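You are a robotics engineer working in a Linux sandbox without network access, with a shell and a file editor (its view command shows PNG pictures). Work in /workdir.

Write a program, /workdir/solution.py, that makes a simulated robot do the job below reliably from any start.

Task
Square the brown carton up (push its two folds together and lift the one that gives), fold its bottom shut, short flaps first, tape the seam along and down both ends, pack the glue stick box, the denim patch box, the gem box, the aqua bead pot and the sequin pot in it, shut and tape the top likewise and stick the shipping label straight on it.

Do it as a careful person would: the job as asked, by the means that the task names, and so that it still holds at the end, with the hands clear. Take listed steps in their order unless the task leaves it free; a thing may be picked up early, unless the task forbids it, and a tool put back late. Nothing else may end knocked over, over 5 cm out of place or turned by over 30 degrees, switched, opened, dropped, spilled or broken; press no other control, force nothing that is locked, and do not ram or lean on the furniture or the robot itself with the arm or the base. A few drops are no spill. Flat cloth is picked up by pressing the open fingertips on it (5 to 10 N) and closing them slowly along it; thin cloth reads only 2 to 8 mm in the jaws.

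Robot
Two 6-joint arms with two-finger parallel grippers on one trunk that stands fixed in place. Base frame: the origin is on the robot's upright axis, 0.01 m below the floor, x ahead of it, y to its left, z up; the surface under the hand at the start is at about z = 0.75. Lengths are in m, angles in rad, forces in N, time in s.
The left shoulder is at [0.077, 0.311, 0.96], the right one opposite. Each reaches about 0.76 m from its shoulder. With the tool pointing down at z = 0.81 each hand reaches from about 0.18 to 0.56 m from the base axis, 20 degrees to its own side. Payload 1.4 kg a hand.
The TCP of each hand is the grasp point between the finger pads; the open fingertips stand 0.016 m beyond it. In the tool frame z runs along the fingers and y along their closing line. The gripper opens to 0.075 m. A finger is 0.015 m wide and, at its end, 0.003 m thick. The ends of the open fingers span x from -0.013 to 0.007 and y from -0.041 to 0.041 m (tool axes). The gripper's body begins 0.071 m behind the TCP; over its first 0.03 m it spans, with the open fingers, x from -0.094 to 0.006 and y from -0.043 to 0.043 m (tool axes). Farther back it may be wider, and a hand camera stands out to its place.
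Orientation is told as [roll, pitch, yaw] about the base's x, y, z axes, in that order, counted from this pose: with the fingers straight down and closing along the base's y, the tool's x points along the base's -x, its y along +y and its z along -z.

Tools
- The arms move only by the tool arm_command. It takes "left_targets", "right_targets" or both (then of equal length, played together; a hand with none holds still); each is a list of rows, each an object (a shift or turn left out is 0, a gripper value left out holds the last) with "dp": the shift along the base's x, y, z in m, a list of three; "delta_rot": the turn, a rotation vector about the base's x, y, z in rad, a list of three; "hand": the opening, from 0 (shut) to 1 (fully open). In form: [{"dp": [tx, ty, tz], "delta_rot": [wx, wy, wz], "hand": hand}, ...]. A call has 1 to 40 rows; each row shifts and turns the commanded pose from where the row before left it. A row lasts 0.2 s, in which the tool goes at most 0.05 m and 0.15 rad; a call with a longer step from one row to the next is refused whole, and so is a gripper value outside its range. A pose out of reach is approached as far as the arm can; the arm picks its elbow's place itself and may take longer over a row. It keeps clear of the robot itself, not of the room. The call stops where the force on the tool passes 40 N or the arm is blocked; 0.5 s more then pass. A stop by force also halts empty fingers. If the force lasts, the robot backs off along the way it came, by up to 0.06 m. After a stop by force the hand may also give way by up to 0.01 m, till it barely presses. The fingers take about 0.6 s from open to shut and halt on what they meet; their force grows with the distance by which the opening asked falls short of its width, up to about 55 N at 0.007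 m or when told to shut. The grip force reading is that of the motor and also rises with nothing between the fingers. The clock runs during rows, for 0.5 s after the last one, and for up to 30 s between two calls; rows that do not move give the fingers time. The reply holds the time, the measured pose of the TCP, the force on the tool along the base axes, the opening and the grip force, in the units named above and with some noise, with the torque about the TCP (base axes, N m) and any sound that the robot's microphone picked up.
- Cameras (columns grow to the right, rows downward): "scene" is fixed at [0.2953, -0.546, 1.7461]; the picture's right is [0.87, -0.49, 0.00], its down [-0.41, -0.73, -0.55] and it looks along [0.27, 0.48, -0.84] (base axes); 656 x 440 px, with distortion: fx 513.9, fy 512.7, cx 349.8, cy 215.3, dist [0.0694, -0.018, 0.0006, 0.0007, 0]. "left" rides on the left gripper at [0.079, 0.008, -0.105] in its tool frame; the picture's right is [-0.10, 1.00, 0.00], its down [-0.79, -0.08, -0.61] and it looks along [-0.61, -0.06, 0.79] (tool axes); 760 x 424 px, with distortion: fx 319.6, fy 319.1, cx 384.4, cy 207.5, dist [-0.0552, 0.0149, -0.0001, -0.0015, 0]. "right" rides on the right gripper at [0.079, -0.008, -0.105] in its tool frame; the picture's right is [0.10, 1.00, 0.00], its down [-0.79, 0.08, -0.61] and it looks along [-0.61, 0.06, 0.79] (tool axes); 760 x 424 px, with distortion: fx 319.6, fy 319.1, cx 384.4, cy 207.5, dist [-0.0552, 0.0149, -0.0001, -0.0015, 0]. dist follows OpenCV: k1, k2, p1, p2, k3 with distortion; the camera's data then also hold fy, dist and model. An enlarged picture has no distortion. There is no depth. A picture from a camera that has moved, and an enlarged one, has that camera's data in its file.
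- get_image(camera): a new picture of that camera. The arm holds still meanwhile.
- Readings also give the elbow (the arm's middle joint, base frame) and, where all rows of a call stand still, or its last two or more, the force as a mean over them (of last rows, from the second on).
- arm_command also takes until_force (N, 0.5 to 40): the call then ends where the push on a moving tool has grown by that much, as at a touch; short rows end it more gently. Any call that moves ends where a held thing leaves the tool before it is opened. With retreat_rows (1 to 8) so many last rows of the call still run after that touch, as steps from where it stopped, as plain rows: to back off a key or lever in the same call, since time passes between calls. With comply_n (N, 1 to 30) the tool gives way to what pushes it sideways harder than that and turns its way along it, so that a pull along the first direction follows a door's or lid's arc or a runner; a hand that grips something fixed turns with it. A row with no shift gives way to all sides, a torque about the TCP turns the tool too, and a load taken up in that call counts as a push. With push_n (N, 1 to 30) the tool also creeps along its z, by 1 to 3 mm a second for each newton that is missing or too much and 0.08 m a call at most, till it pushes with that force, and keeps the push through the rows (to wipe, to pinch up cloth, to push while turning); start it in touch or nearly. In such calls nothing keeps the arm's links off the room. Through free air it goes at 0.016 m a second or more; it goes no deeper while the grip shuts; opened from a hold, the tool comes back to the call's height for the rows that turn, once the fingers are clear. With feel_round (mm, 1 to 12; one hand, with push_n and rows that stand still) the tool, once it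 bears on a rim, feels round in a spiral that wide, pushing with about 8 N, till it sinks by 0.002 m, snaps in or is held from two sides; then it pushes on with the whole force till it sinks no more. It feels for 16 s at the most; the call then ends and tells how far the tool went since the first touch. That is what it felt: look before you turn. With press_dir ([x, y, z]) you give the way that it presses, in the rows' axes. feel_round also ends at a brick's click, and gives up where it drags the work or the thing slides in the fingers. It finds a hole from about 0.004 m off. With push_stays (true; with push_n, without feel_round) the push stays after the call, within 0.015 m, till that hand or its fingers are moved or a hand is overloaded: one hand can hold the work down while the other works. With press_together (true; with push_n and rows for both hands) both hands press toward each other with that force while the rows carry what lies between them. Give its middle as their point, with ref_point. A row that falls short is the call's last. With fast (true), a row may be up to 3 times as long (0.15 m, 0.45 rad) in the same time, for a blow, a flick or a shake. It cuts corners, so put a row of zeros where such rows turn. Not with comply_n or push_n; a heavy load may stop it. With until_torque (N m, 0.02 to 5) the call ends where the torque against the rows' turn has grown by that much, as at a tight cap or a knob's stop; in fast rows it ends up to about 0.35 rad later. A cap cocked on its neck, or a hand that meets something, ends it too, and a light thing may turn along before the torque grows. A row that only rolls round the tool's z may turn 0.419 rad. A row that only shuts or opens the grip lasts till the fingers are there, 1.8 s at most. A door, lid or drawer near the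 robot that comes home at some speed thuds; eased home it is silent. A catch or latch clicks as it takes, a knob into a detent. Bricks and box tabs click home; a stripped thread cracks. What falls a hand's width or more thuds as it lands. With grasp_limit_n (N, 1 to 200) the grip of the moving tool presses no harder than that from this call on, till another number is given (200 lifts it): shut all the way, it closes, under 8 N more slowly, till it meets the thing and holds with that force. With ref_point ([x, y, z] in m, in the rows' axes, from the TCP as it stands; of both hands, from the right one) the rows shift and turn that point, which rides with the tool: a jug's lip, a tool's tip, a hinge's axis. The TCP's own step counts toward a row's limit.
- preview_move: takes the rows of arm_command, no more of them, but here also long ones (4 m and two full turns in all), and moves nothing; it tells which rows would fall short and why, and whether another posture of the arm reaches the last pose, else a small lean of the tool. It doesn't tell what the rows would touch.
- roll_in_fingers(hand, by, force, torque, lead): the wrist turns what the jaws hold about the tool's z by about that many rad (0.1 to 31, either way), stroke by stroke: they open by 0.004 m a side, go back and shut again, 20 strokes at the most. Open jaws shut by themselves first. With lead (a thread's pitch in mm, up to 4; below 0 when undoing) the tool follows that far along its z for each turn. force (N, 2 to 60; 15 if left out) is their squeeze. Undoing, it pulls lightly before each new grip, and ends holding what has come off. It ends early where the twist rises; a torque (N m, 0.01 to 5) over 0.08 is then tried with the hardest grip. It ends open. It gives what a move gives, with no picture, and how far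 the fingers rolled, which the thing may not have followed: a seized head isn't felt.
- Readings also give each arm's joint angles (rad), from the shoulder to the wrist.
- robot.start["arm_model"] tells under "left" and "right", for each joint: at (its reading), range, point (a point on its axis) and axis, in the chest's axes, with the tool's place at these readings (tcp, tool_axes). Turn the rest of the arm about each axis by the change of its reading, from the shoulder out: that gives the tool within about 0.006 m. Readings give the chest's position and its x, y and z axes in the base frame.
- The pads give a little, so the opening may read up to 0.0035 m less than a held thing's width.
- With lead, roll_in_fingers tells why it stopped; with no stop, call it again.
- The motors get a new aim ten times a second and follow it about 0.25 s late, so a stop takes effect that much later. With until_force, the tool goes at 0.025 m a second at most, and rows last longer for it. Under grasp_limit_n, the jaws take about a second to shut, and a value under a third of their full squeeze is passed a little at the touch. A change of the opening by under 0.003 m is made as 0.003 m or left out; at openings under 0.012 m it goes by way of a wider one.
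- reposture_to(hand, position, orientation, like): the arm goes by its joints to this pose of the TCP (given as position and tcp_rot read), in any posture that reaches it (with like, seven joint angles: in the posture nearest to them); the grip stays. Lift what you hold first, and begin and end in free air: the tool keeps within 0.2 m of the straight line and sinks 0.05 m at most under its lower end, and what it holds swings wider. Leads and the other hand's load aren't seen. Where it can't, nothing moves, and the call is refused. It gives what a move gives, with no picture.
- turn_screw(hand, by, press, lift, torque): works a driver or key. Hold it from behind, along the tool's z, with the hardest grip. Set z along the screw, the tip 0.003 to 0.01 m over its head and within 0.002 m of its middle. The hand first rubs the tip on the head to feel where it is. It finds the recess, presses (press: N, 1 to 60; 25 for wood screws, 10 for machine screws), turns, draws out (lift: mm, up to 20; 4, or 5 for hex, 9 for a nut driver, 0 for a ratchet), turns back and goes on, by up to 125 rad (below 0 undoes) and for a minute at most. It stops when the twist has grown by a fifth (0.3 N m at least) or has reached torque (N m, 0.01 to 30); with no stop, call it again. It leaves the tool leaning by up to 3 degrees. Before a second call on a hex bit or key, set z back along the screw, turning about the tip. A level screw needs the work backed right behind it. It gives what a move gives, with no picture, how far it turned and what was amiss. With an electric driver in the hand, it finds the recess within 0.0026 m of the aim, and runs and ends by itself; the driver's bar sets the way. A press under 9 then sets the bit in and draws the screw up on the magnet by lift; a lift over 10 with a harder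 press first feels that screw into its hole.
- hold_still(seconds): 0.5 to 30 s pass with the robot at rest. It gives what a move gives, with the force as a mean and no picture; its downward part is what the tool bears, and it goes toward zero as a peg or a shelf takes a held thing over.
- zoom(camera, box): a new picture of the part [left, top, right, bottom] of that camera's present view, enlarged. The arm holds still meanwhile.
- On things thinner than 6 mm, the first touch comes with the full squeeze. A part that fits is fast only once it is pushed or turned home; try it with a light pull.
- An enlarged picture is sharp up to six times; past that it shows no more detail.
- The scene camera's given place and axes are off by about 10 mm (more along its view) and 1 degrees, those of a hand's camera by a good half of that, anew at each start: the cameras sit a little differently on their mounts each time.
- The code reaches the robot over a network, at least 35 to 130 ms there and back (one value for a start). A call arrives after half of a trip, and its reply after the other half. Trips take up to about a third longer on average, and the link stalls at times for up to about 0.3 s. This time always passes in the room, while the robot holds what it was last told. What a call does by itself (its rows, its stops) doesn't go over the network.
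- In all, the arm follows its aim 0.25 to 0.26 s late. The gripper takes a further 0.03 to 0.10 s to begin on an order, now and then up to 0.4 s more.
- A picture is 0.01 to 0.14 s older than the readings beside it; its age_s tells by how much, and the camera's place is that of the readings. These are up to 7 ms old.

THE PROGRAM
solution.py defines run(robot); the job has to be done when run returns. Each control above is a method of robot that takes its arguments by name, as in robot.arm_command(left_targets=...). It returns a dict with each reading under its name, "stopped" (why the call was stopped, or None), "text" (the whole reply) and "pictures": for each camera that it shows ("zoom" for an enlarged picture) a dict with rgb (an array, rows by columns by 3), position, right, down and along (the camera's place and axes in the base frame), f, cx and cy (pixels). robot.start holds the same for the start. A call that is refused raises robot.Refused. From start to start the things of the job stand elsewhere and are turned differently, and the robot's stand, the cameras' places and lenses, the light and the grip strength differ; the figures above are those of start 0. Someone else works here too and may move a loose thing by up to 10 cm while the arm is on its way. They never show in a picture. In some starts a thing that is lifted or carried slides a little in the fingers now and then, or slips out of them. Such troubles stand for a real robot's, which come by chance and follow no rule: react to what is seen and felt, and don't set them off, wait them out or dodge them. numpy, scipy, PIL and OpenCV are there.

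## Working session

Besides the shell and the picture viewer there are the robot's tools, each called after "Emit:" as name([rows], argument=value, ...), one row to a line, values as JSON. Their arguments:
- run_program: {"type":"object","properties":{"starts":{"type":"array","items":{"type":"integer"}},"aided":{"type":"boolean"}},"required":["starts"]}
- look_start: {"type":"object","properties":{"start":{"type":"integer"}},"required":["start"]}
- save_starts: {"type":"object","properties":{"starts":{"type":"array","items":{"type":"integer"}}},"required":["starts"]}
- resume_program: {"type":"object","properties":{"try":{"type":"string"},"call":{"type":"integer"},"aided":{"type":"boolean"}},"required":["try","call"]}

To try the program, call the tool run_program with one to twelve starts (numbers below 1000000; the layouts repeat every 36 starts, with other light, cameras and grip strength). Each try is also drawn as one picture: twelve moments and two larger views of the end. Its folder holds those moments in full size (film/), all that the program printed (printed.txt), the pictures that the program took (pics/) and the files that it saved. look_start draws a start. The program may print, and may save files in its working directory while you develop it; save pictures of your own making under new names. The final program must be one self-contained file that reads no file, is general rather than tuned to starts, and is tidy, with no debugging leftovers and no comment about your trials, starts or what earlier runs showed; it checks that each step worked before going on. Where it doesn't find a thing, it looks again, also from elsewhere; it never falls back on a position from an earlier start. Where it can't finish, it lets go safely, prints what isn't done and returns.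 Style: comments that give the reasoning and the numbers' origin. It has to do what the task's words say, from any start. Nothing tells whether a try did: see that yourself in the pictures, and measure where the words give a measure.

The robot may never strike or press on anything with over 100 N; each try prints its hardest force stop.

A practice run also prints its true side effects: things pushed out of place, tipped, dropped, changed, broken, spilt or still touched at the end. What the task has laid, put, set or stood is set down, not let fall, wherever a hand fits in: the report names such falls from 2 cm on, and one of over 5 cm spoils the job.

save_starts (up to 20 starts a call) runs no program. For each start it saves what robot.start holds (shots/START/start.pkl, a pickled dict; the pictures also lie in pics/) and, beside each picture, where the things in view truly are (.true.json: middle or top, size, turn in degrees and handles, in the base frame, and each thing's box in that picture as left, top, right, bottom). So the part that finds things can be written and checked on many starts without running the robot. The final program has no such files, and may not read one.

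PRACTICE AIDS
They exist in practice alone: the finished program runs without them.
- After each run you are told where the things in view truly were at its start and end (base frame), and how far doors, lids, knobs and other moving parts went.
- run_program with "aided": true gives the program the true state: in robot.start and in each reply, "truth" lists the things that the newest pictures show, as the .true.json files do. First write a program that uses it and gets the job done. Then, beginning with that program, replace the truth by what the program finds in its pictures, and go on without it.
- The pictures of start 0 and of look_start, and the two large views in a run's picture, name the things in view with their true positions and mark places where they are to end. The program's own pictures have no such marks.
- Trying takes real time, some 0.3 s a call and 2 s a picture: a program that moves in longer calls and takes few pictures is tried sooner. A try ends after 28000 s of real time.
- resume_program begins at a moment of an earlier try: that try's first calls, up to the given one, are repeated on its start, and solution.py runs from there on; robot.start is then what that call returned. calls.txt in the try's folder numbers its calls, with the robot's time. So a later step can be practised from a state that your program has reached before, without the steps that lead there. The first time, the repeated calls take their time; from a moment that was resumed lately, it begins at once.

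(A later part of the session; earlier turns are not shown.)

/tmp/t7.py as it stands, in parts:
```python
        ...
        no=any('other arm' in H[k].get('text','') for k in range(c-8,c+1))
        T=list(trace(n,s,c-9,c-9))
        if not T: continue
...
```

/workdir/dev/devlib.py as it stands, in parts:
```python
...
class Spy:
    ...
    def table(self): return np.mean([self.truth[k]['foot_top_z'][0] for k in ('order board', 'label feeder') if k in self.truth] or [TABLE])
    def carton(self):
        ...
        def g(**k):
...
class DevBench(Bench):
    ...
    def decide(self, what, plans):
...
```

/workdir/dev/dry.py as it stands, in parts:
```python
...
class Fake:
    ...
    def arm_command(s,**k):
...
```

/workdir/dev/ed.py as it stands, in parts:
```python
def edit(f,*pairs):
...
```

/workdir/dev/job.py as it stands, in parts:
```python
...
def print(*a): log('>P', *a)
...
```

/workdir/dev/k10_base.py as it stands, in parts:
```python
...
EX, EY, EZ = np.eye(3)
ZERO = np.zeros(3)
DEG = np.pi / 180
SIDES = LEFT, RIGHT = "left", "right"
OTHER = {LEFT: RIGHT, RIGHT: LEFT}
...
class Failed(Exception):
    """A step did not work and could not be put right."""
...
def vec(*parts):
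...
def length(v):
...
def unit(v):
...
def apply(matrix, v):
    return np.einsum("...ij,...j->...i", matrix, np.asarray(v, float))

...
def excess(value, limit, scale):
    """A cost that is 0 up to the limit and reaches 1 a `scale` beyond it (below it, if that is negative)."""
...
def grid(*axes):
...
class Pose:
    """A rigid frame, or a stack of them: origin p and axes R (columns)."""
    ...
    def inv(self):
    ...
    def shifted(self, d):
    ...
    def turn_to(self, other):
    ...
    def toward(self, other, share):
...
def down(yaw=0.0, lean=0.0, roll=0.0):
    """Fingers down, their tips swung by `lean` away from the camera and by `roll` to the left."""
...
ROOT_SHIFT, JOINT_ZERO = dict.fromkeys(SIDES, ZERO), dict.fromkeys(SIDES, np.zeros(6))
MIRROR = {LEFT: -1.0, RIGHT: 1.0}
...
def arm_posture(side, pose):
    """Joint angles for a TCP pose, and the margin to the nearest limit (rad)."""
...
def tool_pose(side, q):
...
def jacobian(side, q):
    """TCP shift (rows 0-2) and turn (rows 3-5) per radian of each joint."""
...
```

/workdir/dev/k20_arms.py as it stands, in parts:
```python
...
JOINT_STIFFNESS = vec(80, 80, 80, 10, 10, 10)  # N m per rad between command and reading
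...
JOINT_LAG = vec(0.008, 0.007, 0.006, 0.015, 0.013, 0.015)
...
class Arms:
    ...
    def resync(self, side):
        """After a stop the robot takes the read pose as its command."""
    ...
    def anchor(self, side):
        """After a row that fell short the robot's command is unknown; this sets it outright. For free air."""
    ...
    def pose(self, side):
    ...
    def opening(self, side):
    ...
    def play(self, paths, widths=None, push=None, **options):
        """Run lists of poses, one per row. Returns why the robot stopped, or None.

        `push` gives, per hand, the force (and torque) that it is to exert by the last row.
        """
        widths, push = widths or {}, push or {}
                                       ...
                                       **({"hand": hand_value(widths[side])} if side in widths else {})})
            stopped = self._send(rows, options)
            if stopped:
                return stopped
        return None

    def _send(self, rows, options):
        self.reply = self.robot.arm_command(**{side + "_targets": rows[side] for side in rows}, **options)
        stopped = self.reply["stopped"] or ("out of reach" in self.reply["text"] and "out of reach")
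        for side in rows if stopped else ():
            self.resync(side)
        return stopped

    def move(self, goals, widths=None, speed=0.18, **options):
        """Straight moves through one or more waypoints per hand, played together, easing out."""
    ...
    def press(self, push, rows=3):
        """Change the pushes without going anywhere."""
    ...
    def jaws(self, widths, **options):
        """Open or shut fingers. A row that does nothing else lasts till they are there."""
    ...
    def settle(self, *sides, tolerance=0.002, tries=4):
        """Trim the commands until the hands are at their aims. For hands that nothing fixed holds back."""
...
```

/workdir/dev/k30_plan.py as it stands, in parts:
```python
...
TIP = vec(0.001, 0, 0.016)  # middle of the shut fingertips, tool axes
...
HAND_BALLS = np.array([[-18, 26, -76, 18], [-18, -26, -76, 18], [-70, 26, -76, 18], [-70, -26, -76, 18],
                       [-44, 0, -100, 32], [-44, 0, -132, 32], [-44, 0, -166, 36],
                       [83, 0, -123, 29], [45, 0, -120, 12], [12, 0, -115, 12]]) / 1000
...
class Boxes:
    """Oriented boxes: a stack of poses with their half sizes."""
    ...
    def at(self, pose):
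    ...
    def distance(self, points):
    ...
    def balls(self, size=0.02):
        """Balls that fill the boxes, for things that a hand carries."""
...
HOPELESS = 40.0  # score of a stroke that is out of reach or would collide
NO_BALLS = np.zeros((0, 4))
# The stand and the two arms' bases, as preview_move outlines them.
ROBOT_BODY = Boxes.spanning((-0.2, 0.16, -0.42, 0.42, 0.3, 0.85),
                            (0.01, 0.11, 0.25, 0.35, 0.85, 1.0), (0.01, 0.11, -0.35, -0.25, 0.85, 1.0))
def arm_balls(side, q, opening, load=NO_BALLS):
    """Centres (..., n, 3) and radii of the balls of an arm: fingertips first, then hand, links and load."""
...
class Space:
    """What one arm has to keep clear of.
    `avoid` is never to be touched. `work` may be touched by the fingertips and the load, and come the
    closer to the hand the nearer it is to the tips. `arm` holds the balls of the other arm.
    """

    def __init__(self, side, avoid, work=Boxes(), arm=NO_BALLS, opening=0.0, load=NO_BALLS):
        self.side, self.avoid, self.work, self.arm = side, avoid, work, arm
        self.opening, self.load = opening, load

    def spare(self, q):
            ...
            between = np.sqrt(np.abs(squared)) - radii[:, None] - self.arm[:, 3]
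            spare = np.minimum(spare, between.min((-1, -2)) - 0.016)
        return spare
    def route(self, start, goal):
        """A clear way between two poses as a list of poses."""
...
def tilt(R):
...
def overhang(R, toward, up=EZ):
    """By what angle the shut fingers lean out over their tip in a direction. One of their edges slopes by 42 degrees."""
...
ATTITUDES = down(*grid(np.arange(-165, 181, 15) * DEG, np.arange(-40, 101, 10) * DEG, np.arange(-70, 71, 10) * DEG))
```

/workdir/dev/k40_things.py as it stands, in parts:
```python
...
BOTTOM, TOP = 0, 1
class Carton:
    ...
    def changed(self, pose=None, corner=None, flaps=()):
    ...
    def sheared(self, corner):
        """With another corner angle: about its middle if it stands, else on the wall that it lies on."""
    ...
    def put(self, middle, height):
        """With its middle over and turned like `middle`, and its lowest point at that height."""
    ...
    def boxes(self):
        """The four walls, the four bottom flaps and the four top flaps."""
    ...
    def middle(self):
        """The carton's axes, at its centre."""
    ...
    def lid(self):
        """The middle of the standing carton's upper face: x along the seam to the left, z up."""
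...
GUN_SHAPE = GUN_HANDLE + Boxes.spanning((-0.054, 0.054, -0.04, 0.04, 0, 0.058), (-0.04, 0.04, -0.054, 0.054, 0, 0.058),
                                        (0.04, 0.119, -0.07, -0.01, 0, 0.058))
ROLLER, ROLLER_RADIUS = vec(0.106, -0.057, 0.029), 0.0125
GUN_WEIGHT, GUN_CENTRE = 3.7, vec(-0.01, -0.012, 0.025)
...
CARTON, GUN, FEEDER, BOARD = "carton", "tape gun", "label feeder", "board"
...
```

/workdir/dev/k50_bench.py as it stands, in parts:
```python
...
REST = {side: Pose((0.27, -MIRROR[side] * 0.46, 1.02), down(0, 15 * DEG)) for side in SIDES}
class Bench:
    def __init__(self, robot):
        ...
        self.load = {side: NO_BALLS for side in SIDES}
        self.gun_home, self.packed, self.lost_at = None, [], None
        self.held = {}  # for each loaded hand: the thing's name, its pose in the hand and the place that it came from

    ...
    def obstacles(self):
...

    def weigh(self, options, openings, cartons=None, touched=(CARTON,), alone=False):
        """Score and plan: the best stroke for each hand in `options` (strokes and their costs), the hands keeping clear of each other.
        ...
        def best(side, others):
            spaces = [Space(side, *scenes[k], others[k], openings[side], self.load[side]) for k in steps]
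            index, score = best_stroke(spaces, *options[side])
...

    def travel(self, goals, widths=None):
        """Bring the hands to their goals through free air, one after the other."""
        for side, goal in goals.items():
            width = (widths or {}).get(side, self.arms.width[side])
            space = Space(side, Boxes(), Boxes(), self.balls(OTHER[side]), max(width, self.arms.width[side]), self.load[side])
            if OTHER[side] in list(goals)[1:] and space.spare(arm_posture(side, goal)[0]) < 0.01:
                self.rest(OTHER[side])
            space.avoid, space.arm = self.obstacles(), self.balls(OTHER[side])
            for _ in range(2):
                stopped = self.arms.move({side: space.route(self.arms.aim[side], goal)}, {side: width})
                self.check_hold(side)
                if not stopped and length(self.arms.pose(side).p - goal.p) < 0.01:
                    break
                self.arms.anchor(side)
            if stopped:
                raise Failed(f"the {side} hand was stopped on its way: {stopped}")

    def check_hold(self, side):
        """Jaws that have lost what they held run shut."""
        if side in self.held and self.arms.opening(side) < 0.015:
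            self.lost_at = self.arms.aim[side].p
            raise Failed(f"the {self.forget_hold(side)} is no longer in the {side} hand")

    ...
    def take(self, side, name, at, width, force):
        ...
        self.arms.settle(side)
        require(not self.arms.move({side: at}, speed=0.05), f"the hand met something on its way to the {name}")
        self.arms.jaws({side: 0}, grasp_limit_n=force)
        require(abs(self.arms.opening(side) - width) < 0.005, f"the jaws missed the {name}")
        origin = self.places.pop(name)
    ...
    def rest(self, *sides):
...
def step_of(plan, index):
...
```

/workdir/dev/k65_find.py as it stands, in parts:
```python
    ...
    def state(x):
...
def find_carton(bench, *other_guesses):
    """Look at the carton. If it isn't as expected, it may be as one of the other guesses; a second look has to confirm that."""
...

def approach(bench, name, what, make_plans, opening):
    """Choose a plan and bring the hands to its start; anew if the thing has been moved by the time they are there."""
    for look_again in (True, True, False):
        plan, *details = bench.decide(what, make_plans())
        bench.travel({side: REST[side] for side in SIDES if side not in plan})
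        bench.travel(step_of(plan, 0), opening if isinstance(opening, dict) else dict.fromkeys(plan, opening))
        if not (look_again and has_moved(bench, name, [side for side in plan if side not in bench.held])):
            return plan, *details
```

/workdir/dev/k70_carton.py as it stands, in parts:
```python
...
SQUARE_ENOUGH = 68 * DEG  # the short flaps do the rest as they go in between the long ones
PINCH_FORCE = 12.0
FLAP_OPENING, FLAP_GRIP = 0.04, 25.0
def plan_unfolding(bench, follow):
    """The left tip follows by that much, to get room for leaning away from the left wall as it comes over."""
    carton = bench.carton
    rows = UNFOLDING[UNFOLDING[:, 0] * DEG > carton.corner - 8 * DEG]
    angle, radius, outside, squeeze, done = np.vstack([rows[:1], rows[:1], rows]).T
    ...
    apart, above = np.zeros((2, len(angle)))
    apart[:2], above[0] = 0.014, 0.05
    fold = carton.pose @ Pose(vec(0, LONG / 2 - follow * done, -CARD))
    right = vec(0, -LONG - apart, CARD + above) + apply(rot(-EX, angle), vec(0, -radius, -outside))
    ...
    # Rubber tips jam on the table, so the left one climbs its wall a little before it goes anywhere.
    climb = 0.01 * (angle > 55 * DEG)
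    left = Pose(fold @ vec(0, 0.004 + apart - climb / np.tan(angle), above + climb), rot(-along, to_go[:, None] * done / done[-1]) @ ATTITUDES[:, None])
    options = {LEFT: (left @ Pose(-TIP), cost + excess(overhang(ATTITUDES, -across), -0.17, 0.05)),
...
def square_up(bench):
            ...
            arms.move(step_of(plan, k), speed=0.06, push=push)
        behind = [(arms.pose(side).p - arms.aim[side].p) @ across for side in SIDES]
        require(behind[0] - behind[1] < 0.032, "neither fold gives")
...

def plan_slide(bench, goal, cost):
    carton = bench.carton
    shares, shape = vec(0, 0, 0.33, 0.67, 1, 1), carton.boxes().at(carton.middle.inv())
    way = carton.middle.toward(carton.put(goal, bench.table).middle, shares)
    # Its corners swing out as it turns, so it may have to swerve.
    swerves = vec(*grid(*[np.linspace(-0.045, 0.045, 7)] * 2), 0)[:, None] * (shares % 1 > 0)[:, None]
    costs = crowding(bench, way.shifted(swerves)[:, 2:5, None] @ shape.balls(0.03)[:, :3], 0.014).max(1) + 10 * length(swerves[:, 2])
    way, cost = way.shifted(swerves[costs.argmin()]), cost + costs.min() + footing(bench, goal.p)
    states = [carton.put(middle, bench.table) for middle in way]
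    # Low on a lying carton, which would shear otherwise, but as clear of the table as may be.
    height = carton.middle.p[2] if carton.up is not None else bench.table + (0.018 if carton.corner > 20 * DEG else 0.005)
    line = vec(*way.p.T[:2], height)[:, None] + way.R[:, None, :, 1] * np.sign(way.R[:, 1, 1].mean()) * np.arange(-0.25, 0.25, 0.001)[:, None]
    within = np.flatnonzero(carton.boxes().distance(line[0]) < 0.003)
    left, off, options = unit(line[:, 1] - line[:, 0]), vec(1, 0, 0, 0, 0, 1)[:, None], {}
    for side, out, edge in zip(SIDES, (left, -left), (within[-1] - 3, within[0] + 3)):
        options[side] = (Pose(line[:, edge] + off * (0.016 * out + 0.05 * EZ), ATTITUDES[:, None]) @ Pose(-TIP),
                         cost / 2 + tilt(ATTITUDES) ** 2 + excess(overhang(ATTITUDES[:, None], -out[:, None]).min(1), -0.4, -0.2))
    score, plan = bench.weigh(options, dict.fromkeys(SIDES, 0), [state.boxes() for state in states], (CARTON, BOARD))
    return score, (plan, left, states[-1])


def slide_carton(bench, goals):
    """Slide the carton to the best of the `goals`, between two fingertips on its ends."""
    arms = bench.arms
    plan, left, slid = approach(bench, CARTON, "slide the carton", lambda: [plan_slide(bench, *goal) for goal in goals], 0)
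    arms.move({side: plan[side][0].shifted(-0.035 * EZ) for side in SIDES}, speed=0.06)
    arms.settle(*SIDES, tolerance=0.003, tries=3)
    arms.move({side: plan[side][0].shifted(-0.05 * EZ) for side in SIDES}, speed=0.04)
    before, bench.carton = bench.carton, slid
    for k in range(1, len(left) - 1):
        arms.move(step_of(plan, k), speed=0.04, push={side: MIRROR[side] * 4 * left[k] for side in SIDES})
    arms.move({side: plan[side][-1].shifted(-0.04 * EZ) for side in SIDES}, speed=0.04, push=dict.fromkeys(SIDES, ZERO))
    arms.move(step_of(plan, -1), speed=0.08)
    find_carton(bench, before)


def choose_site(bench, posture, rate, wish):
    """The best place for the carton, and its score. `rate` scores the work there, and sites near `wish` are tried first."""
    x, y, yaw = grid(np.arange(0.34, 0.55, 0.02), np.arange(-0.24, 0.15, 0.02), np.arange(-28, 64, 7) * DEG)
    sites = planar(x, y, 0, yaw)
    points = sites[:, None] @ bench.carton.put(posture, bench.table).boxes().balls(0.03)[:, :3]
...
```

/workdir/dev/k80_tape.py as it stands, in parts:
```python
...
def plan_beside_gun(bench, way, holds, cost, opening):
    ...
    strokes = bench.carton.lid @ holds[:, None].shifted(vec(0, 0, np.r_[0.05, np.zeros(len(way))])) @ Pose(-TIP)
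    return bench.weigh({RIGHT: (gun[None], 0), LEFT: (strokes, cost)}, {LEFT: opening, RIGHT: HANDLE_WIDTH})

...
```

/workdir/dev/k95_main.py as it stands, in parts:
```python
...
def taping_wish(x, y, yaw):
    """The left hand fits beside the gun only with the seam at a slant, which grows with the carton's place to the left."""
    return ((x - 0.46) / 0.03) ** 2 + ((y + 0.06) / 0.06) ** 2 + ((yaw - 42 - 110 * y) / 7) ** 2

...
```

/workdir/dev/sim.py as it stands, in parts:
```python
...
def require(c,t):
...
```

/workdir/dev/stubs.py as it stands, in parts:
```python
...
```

View /workdir/dev/m.png

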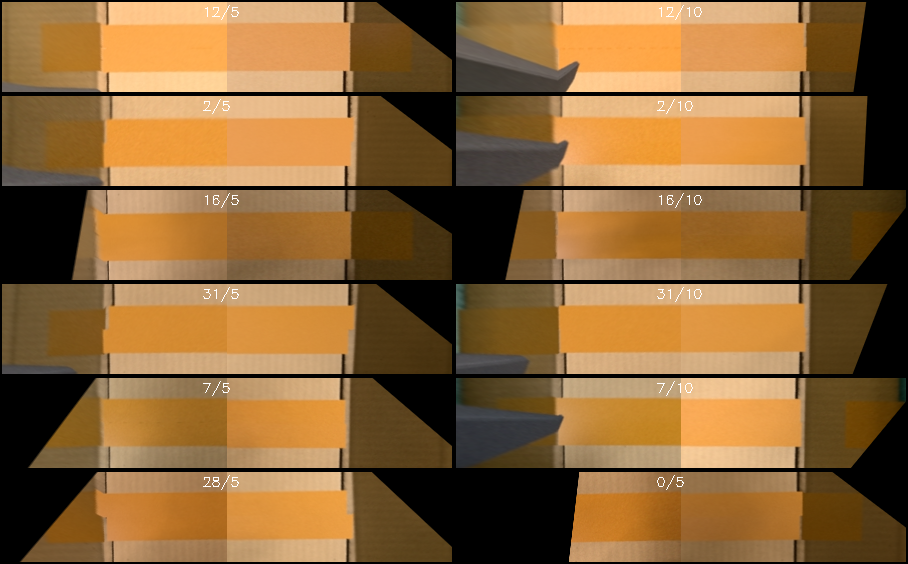

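```bash
cd /workdir && sed -i 's/T=list(trace(n,s,c-9,c-9))/c0=max(k for k in range(c-40,c) if k in H and "left_position" in H[k] and abs(H[k]["left_position"][1]-H[c]["left_position"][1])>0.05)+4; T=list(trace(n,s,c0,c0))/; s/'"'"'link-hand'"'"',mm(d\[34:,:34\].min())/"upper",mm(d[41:,:37].min()),"fore",mm(d[37:41,:37].min()),"wrist",mm(d[34:37,:37].min())/' /tmp/t7.py && python3 /tmp/t7.py 2>&1 | grep -v " 74[89] \| 738 "
```

```text
65 12 388 ok site [435 -31] 41 pin [ 44 -64] upper 21 fore 41 wrist 46 link-gun 18 hand-gun 22
65 12 742 ok site [452 -32] 45 pin [ -4 -63] upper 39 fore 58 wrist 68 link-gun 17 hand-gun 26
65 2 348 NO site [443 -49] 42 pin [ 46 -60] upper 31 fore 49 wrist 56 link-gun 14 hand-gun 31
65 2 932 NO site [468 -99] 29 pin [ 49 -60] upper 30 fore 48 wrist 69 link-gun 17 hand-gun 24
65 7 391 NO site [444 -31] 38 pin [ 47 -64] upper 17 fore 35 wrist 45 link-gun 23 hand-gun 27
65 7 1000 NO site [ 430 -133] 24 pin [ 50 -57] upper 31 fore 48 wrist 69 link-gun 16 hand-gun 23
65 0 379 ok site [457 -54] 41 pin [ 45 -62] upper 41 fore 40 wrist 47 link-gun 27 hand-gun 21
65 28 557 NO site [456 -51] 35 pin [ 45 -68] upper 26 fore 33 wrist 45 link-gun 22 hand-gun 29
65 16 326 ok site [439 -45] 46 pin [ 47 -61] upper 41 fore 42 wrist 44 link-gun 21 hand-gun 21
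65 16 752 NO site [ 427 -143] 26 pin [ 48 -60] upper 40 fore 50 wrist 69 link-gun 24 hand-gun 24
65 31 342 NO site [455 -34] 40 pin [ 47 -59] upper 23 fore 37 wrist 45 link-gun 18 hand-gun 19
65 31 768 NO site [460 -58] 35 pin [ 46 -56] upper 27 fore 53 wrist 67 link-gun 16 hand-gun 30
64 22 364 ok site [445 -25] 44 pin [102 -61] upper 29 fore 57 wrist 58 link-gun 22 hand-gun 24
64 12 330 ok site [449 -25] 44 pin [104 -63] upper 33 fore 88 wrist 100 link-gun 23 hand-gun 29
```

```bash
cd /workdir && grep -n "def jacobian" -A10 dev/k10*.py; cat > /tmp/t8.py <<'E'
exec(open('/workdir/dev/vw.py').read())
names=['fing']*24+['hand']*7+['cam','rod','rod']+['wrist']*3+['fore']*4+['upper']*3
hp=TAPING_GRIP.inv(); load=GUN_SHAPE.at(hp).balls()
def sent(side,goal,push,point,w=0,c=ZERO):
    q=arm_posture(side,goal)[0]; tw=np.cross(goal.R@point,push)+np.cross(goal.R@c,w*EZ)
    e=jacobian(side,q).T@np.r_[push+w*EZ,tw]/JOINT_STIFFNESS
    return q+e+np.sign(e)*JOINT_LAG*1.5-JOINT_ZERO[side]
for n,s,c,w in [(65,12,388,'ok'),(65,12,742,'ok'),(65,0,379,'ok'),(65,16,326,'ok'),(64,22,364,'ok'),(64,12,330,'ok'),(65,2,348,'NO'),(65,2,932,'NO'),(65,7,391,'NO'),(65,7,1000,'NO'),(65,28,557,'NO'),(65,16,752,'NO'),(65,31,342,'NO'),(65,31,768,'NO')]:
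    H={h['n']:h for h in hist(n,s)}; b=bench_at(n,s,c)
    c0=max(k for k in range(c-40,c) if k in H and "left_position" in H[k] and abs(H[k]["left_position"][1]-H[c]["left_position"][1])>0.05)+4
    h,_,P=list(trace(n,s,c0,c0))[0]; lid=b.carton.lid
    way=DOWN_LAST_END+CUT+CLEAR[:2]; x,z,lean,al,up=np.transpose(way); gun=lid@gun_on_lid(x,z,lean*DEG)@TAPING_GRIP
    qr=np.array([sent(RIGHT,g,lid.R@(a,0,u),hp@ROLLER,GUN_WEIGHT,hp@GUN_CENTRE) for g,a,u in zip(gun,al,up)])
    cr,rr=arm_balls(RIGHT,qr,0.022); cr=cr-ROOT_SHIFT[RIGHT]
    def gap(pose):
        cl,rl=arm_balls(LEFT,sent(LEFT,pose,-19*EZ,TIP),0); cl=cl-ROOT_SHIFT[LEFT]
        d=(length(cl[None,:,None]-cr[:,None])-rl[:,None]-rr); k,i,j=np.unravel_index(d.argmin(),d.shape); return int(mm(d.min())),f'{k}{names[i]}-{names[j]}'
    sp=[Space(LEFT,Boxes(),b.carton.boxes(),np.column_stack(arm_balls(RIGHT,arm_posture(RIGHT,g)[0],0.022,load)),0) for g in gun[::2]]
    o=[]
    for px in (0.05,0.08,0.105):
        S=lid@Pose(vec(px,-0.066,0),ATTITUDES)@Pose(-TIP); q,room=arm_posture(LEFT,S); k=np.flatnonzero((room>0.15)&(tilt(S.R)<0.9))
        spare=np.min([m.spare(q[k]) for m in sp],0); k=k[spare>0.002]
        o.append(max([(gap(S[i])[0],int(tilt(S.R[i])/DEG)) for i in k[::3]],default=None))
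    print(s,w,mm(lid.p[:2]),round(lid.yaw/DEG-90),gap(P[LEFT]),int(tilt(P[LEFT].R)/DEG),o)
E
python3 /tmp/t8.py
```

```text
209:def jacobian(side, q):
210-    """TCP shift (rows 0-2) and turn (rows 3-5) per radian of each joint."""
211-    here, nudged = tool_pose(side, q), tool_pose(side, q + 1e-5 * np.eye(6))
212-    return np.hstack([nudged.p - here.p, here.turn_to(nudged)]).T / 1e-5
213-
214-
215-def margin(side, pose):
216-    return arm_posture(side, pose)[1]
217-
218-
219-def weight_torque(side, q):
12 ok [435 -31] 41 (15, '1upper-fing') 58 [None, (14, 50), (27, 43)]
12 ok [452 -32] 45 (15, '1upper-fing') 45 [(30, 30), (40, 48), (43, 41)]
0 ok [457 -54] 41 (18, '1upper-fing') 58 [None, (18, 48), (30, 48)]
16 ok [439 -45] 46 (34, '1upper-fing') 45 [(37, 50), (45, 48), (56, 43)]
22 ok [445 -25] 44 (19, '1upper-fing') 36 [None, (25, 48), (31, 48)]
12 ok [449 -25] 44 (32, '1upper-fing') 42 [None, (27, 50), (30, 48)]
2 NO [443 -49] 42 (16, '1upper-fing') 55 [(7, 50), (24, 50), (39, 48)]
2 NO [468 -99] 29 (-13, '1upper-fing') 62 [None, (-17, 48), (5, 50)]
7 NO [444 -31] 38 (2, '2fore-fing') 71 [None, None, (3, 48)]
7 NO [ 430 -133] 24 (-11, '1upper-fing') 61 [None, (-9, 48), (18, 50)]
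28 NO [456 -51] 35 (-11, '1upper-fing') 71 [None, None, (-9, 48)]
16 NO [ 427 -143] 26 (8, '1upper-fing') 61 [None, (7, 48), (27, 50)]
31 NO [455 -34] 40 (4, '2fore-fing') 57 [None, (-5, 50), (10, 48)]
31 NO [460 -58] 35 (-4, '0fore-fing') 49 [(-8, 48), (13, 50), (13, 50)]
```

```bash
cd /workdir && cat > /tmp/t9.py <<'E'
__name__='x'; exec(open('/workdir/dev/sim.py').read())
b=kin(2); OUT=[]; b.places={}; b.clutter=Boxes()
def jac(side,q):
    here,nd=tool_pose(side,q[...,None,:]),tool_pose(side,q[...,None,:]+1e-5*np.eye(6))
    return np.concatenate([nd.p-here.p,here.turn_to(nd)],-1)/1e-5
def sent(side,goal,push,point,w=0,c=ZERO):
    q=arm_posture(side,goal)[0]; tw=np.cross(goal.R@point,push)+np.cross(goal.R@c,w*EZ)
    e=np.einsum('...ij,...j',jac(side,q),np.concatenate(np.broadcast_arrays(push+w*EZ,tw),-1))/JOINT_STIFFNESS
    return q+e+np.sign(e)*JOINT_LAG*1.5
for lean in map(float,sys.argv[1:]):
  TAPING_GRIP=Pose((-0.08,-0.027,0.024),down(np.pi,lean*DEG)); hp=TAPING_GRIP.inv(); load=GUN_SHAPE.at(hp).balls(); print('lean',lean)
  for x0,y0 in ((0.46,-0.02),(0.46,-0.06),(0.46,-0.1),(0.49,-0.06),(0.43,-0.06)):
    o=[]
    for yaw in (35,42,49,56):
        b.carton=b.carton.sheared(np.pi/2).put(upright(x0,y0,yaw*DEG,BOTTOM),b.table); t=as_taping(b); lid=t.carton.lid
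        fe=t.weigh({RIGHT:(gun_stroke(t,UP_FIRST_END)[None],0)},{RIGHT:HANDLE_WIDTH},alone=True)[0]; st=plan_straddle(t)[0]
        way=DOWN_LAST_END+CUT+CLEAR[:2]; x,z,ln,al,up=np.transpose(way); gun=lid@gun_on_lid(x,z,ln*DEG)@TAPING_GRIP
        le=t.weigh({RIGHT:(gun[None],0)},{RIGHT:HANDLE_WIDTH},alone=True)[0]
        cr,rr=arm_balls(RIGHT,sent(RIGHT,gun,apply(lid.R,vec(al,0,up)),hp@ROLLER,GUN_WEIGHT,hp@GUN_CENTRE),0.022)
        sp=[Space(LEFT,Boxes(),t.carton.boxes(),np.column_stack(arm_balls(RIGHT,arm_posture(RIGHT,g)[0],0.022,load)),0) for g in gun[::2]]; g=[]
        for px in (0.05,0.1):
            S=lid@Pose(vec(px,-0.066,0),ATTITUDES)@Pose(-TIP); q,room=arm_posture(LEFT,S); k=np.flatnonzero((room>0.15)&(tilt(S.R)<1.05))
            k=k[np.min([m.spare(q[k]) for m in sp],0)>0.002]
            if not len(k): g.append('--'); continue
            cl,rl=arm_balls(LEFT,sent(LEFT,S[k],-19*EZ,TIP),0)
            g.append(str(mm((length(cl[:,None,34:,None]-cr[None,:,None])-rl[34:,None]-rr).min((1,2,3)).max())))
        o.append(f'{yaw}: {fe:.1f} {st:.1f} {le:.1f} {"/".join(g)}')
    print(' ',x0,y0,' | '.join(o))
E
python3 /tmp/t9.py 0 15 -15
```

```text
lean 0.0
  0.46 -0.02 35: 0.0 0.0 0.0 --/-1 | 42: 0.0 0.0 0.0 --/23 | 49: 0.0 0.0 0.0 38/60 | 56: 0.1 0.0 0.0 85/96
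  0.46 -0.06 35: 0.0 0.0 0.0 --/15 | 42: 0.0 0.0 0.0 25/39 | 49: 0.0 0.0 0.0 64/81 | 56: 1.0 0.0 0.0 100/121
  0.46 -0.1 35: 0.0 0.0 0.0 7/32 | 42: 0.0 0.0 0.0 48/68 | 49: 0.0 0.0 0.0 83/104 | 56: 40.0 0.0 0.0 115/129
  0.49 -0.06 35: 0.0 0.0 0.0 --/9 | 42: 0.0 0.0 0.0 18/32 | 49: 0.0 0.0 0.0 57/76 | 56: 40.0 0.0 0.0 87/109
  0.43 -0.06 35: 0.0 0.0 0.0 --/24 | 42: 0.0 0.0 0.0 30/48 | 49: 0.0 0.0 0.0 78/89 | 56: 0.0 0.0 0.0 109/123
lean 15.0
  0.46 -0.02 35: 0.0 0.0 7.9 --/16 | 42: 0.0 0.0 8.0 --/36 | 49: 0.0 0.0 8.6 60/79 | 56: 0.0 0.0 10.1 81/100
  0.46 -0.06 35: 0.0 0.0 8.0 --/28 | 42: 0.0 0.0 8.7 33/66 | 49: 0.0 0.0 10.3 66/86 | 56: 0.0 0.0 40.0 99/111
  0.46 -0.1 35: 0.0 0.0 8.9 19/43 | 42: 0.0 0.0 10.5 53/76 | 49: 0.0 0.0 40.0 76/101 | 56: 0.0 0.0 40.0 111/133
  0.49 -0.06 35: 0.0 0.0 7.9 --/22 | 42: 0.0 0.0 8.4 25/55 | 49: 0.0 0.0 9.6 60/80 | 56: 1.2 0.0 40.0 92/105
  0.43 -0.06 35: 0.3 0.0 8.2 --/28 | 42: 0.0 0.0 9.2 46/70 | 49: 0.0 0.0 11.0 78/98 | 56: 0.0 0.0 40.0 109/122
lean -15.0
  0.46 -0.02 35: 0.0 0.0 0.0 --/-- | 42: 0.0 0.0 0.0 --/17 | 49: 40.0 0.0 0.0 20/40 | 56: 40.0 0.0 0.0 69/72
  0.46 -0.06 35: 0.0 0.0 0.0 --/12 | 42: 0.0 0.0 0.0 10/36 | 49: 40.0 0.0 0.0 56/59 | 56: 40.0 0.0 0.0 94/97
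  0.46 -0.1 35: 0.0 0.0 0.0 -13/24 | 42: 0.0 0.0 0.0 28/49 | 49: 40.0 0.0 0.0 78/85 | 56: 40.0 0.0 0.0 116/128
  0.49 -0.06 35: 0.0 0.0 0.0 -28/14 | 42: 40.0 0.0 0.0 36/52 | 49: 40.0 40.0 0.0 106/115 | 56: 40.0 40.0 0.1 166/161
  0.43 -0.06 35: 40.0 40.0 0.0 156/151 | 42: 40.0 40.0 40.0 190/174 | 49: 40.0 40.2 40.0 214/178 | 56: 40.0 80.0 40.0 --/--
```

```bash
cd /workdir && cat dev/ed.py && grep -n "class Failed" -A8 dev/k10*.py && cat dev/sim.py dev/stubs.py | cut -c1-220
```

```text
def edit(f,*pairs):
    import glob
    f,=glob.glob('/workdir/dev/'+f+'*.py') if not f.endswith('.py') else ['/workdir/dev/'+f]
    s=open(f).read()
    for a,b in pairs:
        if isinstance(a,tuple):
            i=s.index(a[0]); j=s.index(a[1],i+1) if a[1] else len(s); s=s[:i]+b+s[j:]
        else:
            assert s.count(a)==1,(f,a,s.count(a)); s=s.replace(a,b)
    open(f,'w').write(s)
23:class Failed(Exception):
24-    """A step did not work and could not be put right."""
25-
26-
27-def require(condition, trouble):
28-    if not condition:
29-        raise Failed(trouble)
30-
31-
# kinematic dry run of the whole job over layouts: sim.py first,last layouts...
exec(open('/workdir/dev/vw.py').read())
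import traceback
class KinArms(Arms):
    def __init__(s):
        s.aim=dict(REST); s.width=dict.fromkeys(SIDES,0.); s.push={k:np.zeros(6) for k in SIDES}; s.point={}; s.burden={}; s.t=0; s.worst=9; s.reply={}
    def play(s,paths,widths=None,push=None,**o):
        s.width.update(widths or {})
        for k,p in paths.items(): s.aim[k]=p[len(p)-1]; s.worst=min(s.worst,min(margin(k,x) for x in p))
        s.t+=0.6+0.2*max(map(len,paths.values()))
    def pose(s,k): return s.aim[k]
    def opening(s,k): return max(s.width[k],0.016)
    def force(s,k): return ZERO
class KinBench(Bench):
    def __init__(s): pass
    def wait(s,t): s.arms.t+=t
    def views(s,*k): s.arms.t+=2*len(k); return []
    def decide(s,what,plans):
        sc=min(p[0] for p in plans)
        if not what.startswith('look') or sc>6: OUT.append(f"{'-'.join(w[:5] for w in what.split() if w not in('the','a','carton'))}:{sc:.1f}"+'!'*int(sc>4))
        return Bench.decide(s,what,plans)
def require(c,t):
    if ('room' in t or 'brought' in t) and not c: raise Failed(t)
def find_carton(b,*a): return []
def has_moved(*a): return False
def find(b,name,near): b.places[name]=Pose(vec(*(b.arms.aim[LEFT]@TIP)[:2],b.places[name].p[2]),b.places[name].R)
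def check_gun_in_hand(b): pass
def fit_place(v,parts,near,*a,**k): return near,1
def fit_outline(v,m,spread,*a,**k): return np.zeros(len(spread)),1
exec(open('/workdir/dev/stubs.py').read())
def kin(s):
    b=KinBench(); vars(b).update(vars(layout(0))); vars(b).update(vars(layout(s))); b.arms=KinArms(); b.held={}; b.gun_home=None; b.packed=[]; b.mount_errors=dict.fromkeys(SIDES,Pose())
    if GUN not in b.places: c=b.carton.pose.p; b.places[GUN]=planar(c[0]+0.04,c[1]-0.41,b.table,0)
    return b
if __name__=='__main__':
  a,z=map(int,sys.argv[1].split(','))
  for s in map(int,sys.argv[2:]):
    b=kin(s); OUT=[]; t=time.time()
    try:
        for k,(what,step) in list(enumerate(JOB+[TIDYING]))[1:z+1]:
            if k==a: OUT=[]
            step(b); m=b.carton.middle.p
            OUT.append(f'({m[0]:.2f},{m[1]:.2f},{b.carton.lid.yaw/DEG-90:.0f})'*(k in(3,4,7,9))+f'm{b.arms.worst:.2f}!'*int(b.arms.worst<0.02)+'|'); b.arms.worst=9
    except Failed as e: OUT.append(f'FAILED {e}')
    print(s,' '.join(OUT),f'T{b.arms.t:.0f} cpu{time.time()-t:.0f}',flush=True)
KinArms.jaws=lambda s,w,**o: s.width.update(w)
```

```bash
cd /workdir && cat > /tmp/e1.py <<'E'
exec(open('/workdir/dev/ed.py').read())
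edit('k20',('''"""Run lists of poses, one per row. Returns why the robot stopped, or None.

        `push` gives, per hand, the force (and torque) that it is to exert by the last row.
        """''','''"""Run lists of poses, one per row. `push` gives, per hand, the force that it is to exert by the last row."""'''),
(('            stopped = self._send(rows, options)','    def move('),'''            self._send(rows, options)

    def _send(self, rows, options):
        self.reply = self.robot.arm_command(**{side + "_targets": rows[side] for side in rows}, **options)
        if self.reply["stopped"] or "out of reach" in self.reply["text"]:
            for side in rows:
                self.resync(side)
            raise Failed(f"a move was cut short ({self.reply['stopped'] or 'out of reach'})")

'''))
edit('k30',('''`arm` holds the balls of the other arm.
    """

    def __init__(self, side, avoid, work=Boxes(), arm=NO_BALLS, opening=0.0, load=NO_BALLS):''','''`arm` holds the balls of the other arm. The robot keeps the
    arms apart by their commands, from which the soft arms hang and bend away: the links get `sway` more room for that.
    """

    def __init__(self, side, avoid, work=Boxes(), arm=NO_BALLS, opening=0.0, load=NO_BALLS, sway=SWAY):'''),
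('self.opening, self.load = opening, load','self.opening, self.load, self.sway = opening, load, sway'),
('''            spare = np.minimum(spare, between.min((-1, -2)) - 0.016)''','''            is_link = np.maximum(radii[:, None], self.arm[:, 3]) > HAND_BALLS[:, 3].max()
            spare = np.minimum(spare, (between - self.sway * is_link).min((-1, -2)) - 0.016)'''),
('NO_BALLS = np.zeros((0, 4))\n','NO_BALLS = np.zeros((0, 4))\nSWAY = 0.02\n'))
edit('k50',('touched=(CARTON,), alone=False):','touched=(CARTON,), alone=False, sway=SWAY):'),
('openings[side], self.load[side]) for k in steps]','openings[side], self.load[side], sway) for k in steps]'),
(('    def travel(','    def check_hold'),'''    def travel(self, goals, widths=None):
        """Bring the hands to their goals through free air, one after the other. Jaws shut beforehand and open afterwards."""
        arms = self.arms
        for side, goal in goals.items():
            width = (widths or {}).get(side, arms.width[side])
            if width < arms.width[side]:
                arms.jaws({side: width})
            space = Space(side, Boxes(), Boxes(), self.balls(OTHER[side]), arms.width[side], self.load[side])
            if OTHER[side] in list(goals)[1:] and space.spare(arm_posture(side, goal)[0]) < 0.01:
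                self.rest(OTHER[side])
            space.avoid, space.arm = self.obstacles(), self.balls(OTHER[side])
            with contextlib.suppress(Failed):
                arms.move({side: space.route(arms.aim[side], goal)})
            self.check_hold(side)
            if length(arms.aim[side].p - goal.p) > 1e-4 or length(arms.pose(side).p - goal.p) > 0.01:
                arms.anchor(side)
                arms.move({side: space.route(arms.aim[side], goal)})
                self.check_hold(side)
            if width > arms.width[side]:
                arms.jaws({side: width})

'''),
('''        require(not self.arms.move({side: at}, speed=0.05), f"the hand met something on its way to the {name}")''','''        self.arms.move({side: at}, speed=0.05)'''),
('require(abs(self.arms.opening(side) - width) < 0.005,','require(-0.005 < self.arms.opening(side) - width < 0.006,'),
('self.gun_home, self.packed, self.lost_at = None, [], None','self.gun_home, self.packed, self.lost_at = None, [], None\n        self.label_grip = None  # the right fingertips\' pose on the label while they hold it'))
edit('k65',(('def approach(',None),'''def approach(bench, name, what, make_plans, opening):
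    """Choose a plan and bring the hands to its start; anew if the thing has been moved by the time they are there."""
    scores = []
    for look_again in (True, True, False):
        plans = make_plans()
        scores.append(min(score for score, _ in plans))
        require(scores[-1] < scores[0] + 4, f"the {name} has got to where it is hard to reach")
        plan, *details = bench.decide(what, plans)
        bench.travel({side: REST[side] for side in SIDES if side not in plan})
        bench.travel(step_of(plan, 0), opening if isinstance(opening, dict) else dict.fromkeys(plan, opening))
        if not (look_again and has_moved(bench, name, [side for side in plan if side not in bench.held])):
            return plan, *details
'''))
edit('k70',('''    apart[:2], above[0] = 0.014, 0.05
''','''    apart[:2], above[0] = 0.022, 0.05
'''),
('''    carton = bench.carton
    rows = UNFOLDING''','''    carton = bench.carton.changed(bench.carton.pose @ Pose(0.009 * EY))  # the right tip first pushes it up to the left one
    rows = UNFOLDING'''),
('climb = 0.01 * (angle > 55 * DEG)','climb = 0.018 * (angle > 55 * DEG)'),
('0.004 + apart - climb','0.004 - climb'),
('''        behind = [''','''        if force <= 2:
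            arms.settle(LEFT, tolerance=0.004, tries=2)
        behind = ['''),
(('def plan_slide','def choose_site'),'''def plan_slide(bench, goal, cost):
    carton, flat = bench.carton, bench.carton.corner < 20 * DEG
    shares, shape = vec(0, 0, 0, 0.33, 0.67, 1, 1), carton.boxes().at(carton.middle.inv())
    way = carton.middle.toward(carton.put(goal, bench.table).middle, shares)
    # Its corners swing out as it turns, so it may have to swerve.
    swerves = vec(*grid(*[np.linspace(-0.045, 0.045, 7)] * 2), 0)[:, None] * (shares % 1 > 0)[:, None]
    costs = crowding(bench, way.shifted(swerves)[:, 3:6, None] @ shape.balls(0.03)[:, :3], 0.014).max(1) + 10 * length(swerves[:, 3])
    way, cost = way.shifted(swerves[costs.argmin()]), cost + costs.min() + footing(bench, goal.p)
    states = [carton.put(middle, bench.table) for middle in way]
    # Low on a lying carton, which would shear otherwise. Once they have hold of it, the tips rise clear of the table.
    height = carton.middle.p[2] if carton.up is not None else bench.table + (0.005 if flat else 0.016)
    line = vec(*way.p.T[:2], height)[:, None] + way.R[:, None, :, 1] * np.sign(way.R[:, 1, 1].mean()) * np.arange(-0.25, 0.25, 0.001)[:, None]
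    within = np.flatnonzero(carton.boxes().distance(line[0]) < 0.003)
    left, options = unit(line[:, 1] - line[:, 0]), {}
    off, rise = 0.016 * vec(1, 0, 0, 0, 0, 0, 1)[:, None], np.outer((0.046, -0.004, 0.004, 0.004, 0.004, 0.004, 0.046), EZ)
    for side, out, edge in zip(SIDES, (left, -left), (within[-1] - 1, within[0] + 1)):
        # Fingers that lean away would wedge a flat carton up, and those that don't would meet a wall too high.
        leaning = overhang(ATTITUDES[:, None], -out[:, None]).min(1)
        options[side] = (Pose(line[:, edge] + off * out + rise, ATTITUDES[:, None]) @ Pose(-TIP),
                         cost / 2 + tilt(ATTITUDES) ** 2 + excess(leaning, 0.1 if flat else -0.4, -0.15))
    score, plan = bench.weigh(options, dict.fromkeys(SIDES, 0), [state.boxes() for state in states], (CARTON, BOARD))
    return score, (plan, left, states[-1])


def slide_carton(bench, goals):
    """Slide the carton to the best of the `goals`, between two fingertips on its ends."""
    arms = bench.arms
    plan, left, slid = approach(bench, CARTON, "slide the carton", lambda: [plan_slide(bench, *goal) for goal in goals], 0)
    arms.move({side: plan[side][0].shifted(-0.035 * EZ) for side in SIDES}, speed=0.06)
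    arms.settle(*SIDES, tolerance=0.003, tries=3)
    arms.move({side: plan[side][0].shifted(-0.05 * EZ) for side in SIDES}, speed=0.04)
    before, bench.carton = bench.carton, slid
    for k in range(1, len(left) - 1):
        arms.move(step_of(plan, k), speed=0.04, push={side: MIRROR[side] * SLIDE_FORCE * left[k] for side in SIDES})
        if k > 1:
            arms.settle(*SIDES, tolerance=0.004, tries=2)
    arms.press(dict.fromkeys(SIDES, ZERO))
    arms.move({side: [plan[side][-1].shifted(-0.035 * EZ), plan[side][-1]] for side in SIDES}, speed=0.05)
    find_carton(bench, before)


'''),
('PINCH_FORCE = 12.0','PINCH_FORCE, SLIDE_FORCE = 12.0, 8.0'))
edit('k80',('{LEFT: opening, RIGHT: HANDLE_WIDTH})','{LEFT: opening, RIGHT: HANDLE_WIDTH}, sway=0.04)'))
edit('k95',('((x - 0.46) / 0.03) ** 2 + ((y + 0.06) / 0.06) ** 2 + ((yaw - 42 - 110 * y) / 7) ** 2','((x - 0.445) / 0.03) ** 2 + ((y + 0.05) / 0.06) ** 2 + ((yaw - 54 - 120 * y) / 7) ** 2'))
E
python3 /tmp/e1.py; head -12 dev/k10*.py; grep -n "def excess" -A4 dev/k10*.py;  grep -n "def grid" -A4 dev/k10*.py; grep -n "_send\|def play\|stopped" dev/devlib.py | cut -c1-200
```

```text
import copy
import itertools

import cv2
import numpy as np
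from scipy import ndimage, sparse
from scipy.optimize import least_squares
from scipy.sparse.csgraph import connected_components
from scipy.sparse.linalg import spsolve
from scipy.spatial.transform import Rotation

# ----------------------------------------------------------------------------
74:def excess(value, limit, scale):
75-    """A cost that is 0 up to the limit and reaches 1 a `scale` beyond it (below it, if that is negative)."""
76-    return np.maximum((value - limit) / scale, 0) ** 3
77-
78-
79:def grid(*axes):
80-    return [a.ravel() for a in np.meshgrid(*axes, indexing="ij")]
81-
82-
83-class Pose:
122:        if h['reply'].get('stopped'): [arms.resync(s) for s in SIDES]
```

```bash
cd /workdir && sed -i 's/^import copy$/import contextlib\nimport copy/' dev/k10*.py && W=190 dev/X 65 22 3 5 | tail -14; for s in 12 2 16 31 7 28 0; do awk '/^> STEP (4|9) /{print l} /^> #[0-9]+ C/{l=$4" "$6" "$7" "$8" "$(NF)}' runs/065_start$s/log.txt; done
```

```text
> #167 C (.468,-.051,44) up0 c84 0,22,-2,0 -3,0,1,3 | moved d[2 -1 1] r2 c-2 f-8@1 
> #183 C (.463,-.050,45) up0 c85 -1,22,-2,22 1,0,-0,3 | moved d[-8 1 1] r0 c-1 f-8@3 
> #193 C (.457,-.069,41) up0 c84 -1,22,-1,22 1,0,2,3 | moved d[-9 -18 1] r4 c0 f4@4 
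> #193 has_moved carton
> #213 C (.440,-.052,40) up0 c88 -2,71,-2,87 1,0,2,3 | moved d[-22 16 1] r1 c-2 f-14@1 
> STEP 4 #213 t=467
>P While folding the long bottom flaps: the fingertip slid off its place on a long flap.
> #252 C (.514,.029,50) up0 c88 10,71,-1,90 2,0,1,3 | moved d[71 80 1] r9 c0 f-26@0 
> #266 C (.455,-.065,35) up0 c88 10,71,-1,88 -3,0,1,3 | moved d[-5 -5 1] r0 c1 f-7@3 
>P While folding the long bottom flaps: the fingertip slid off its place on a long flap.
> #306 C (.550,.010,43) up0 c88 10,71,-0,88 2,0,1,3 | moved d[92 74 1] r8 c0 f-26@0 
> #320 C (.461,-.061,37) up0 c88 10,71,-0,88 -3,0,1,1 | moved d[1 -1 1] r2 c-0 f-7@3 
>P While folding the long bottom flaps: the fingertip slid off its place on a long flap.
> GAVE UP 4
(0.442,-0.033,40) c88 -2,98,-2,98 -5,1,2,0 f-14@1
(0.417,-0.025,44) c90 90,90,90,90 1,80,1,82 f5@5
(0.448,-0.049,40) c88 -2,99,-2,98 -2,-0,-1,3 f-14@1
(0.396,-0.141,49) c91 90,90,90,90 1,76,1,80 f9@5
(0.446,-0.041,45) c88 -2,96,-2,96 -2,-0,0,1 f-11@1
(0.424,-0.147,23) c90 90,90,90,90 1,86,1,82 f3@7
(0.448,-0.036,36) c88 -1,86,-1,76 2,-0,-0,0 f9@3
(0.449,-0.054,34) c92 90,90,90,90 1,81,1,86 f5@5
(0.443,-0.027,37) c88 -2,90,-2,83 -3,-1,0,0 f-5@1
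(0.433,-0.132,20) c90 90,90,90,90 -0,82,1,86 f3@5
(0.461,-0.047,34) c88 -1,79,-1,97 -0,0,7,1 f-12@3
(0.456,-0.059,39) c88 -1,96,-1,95 -5,-0,0,-0 f-11@1
```

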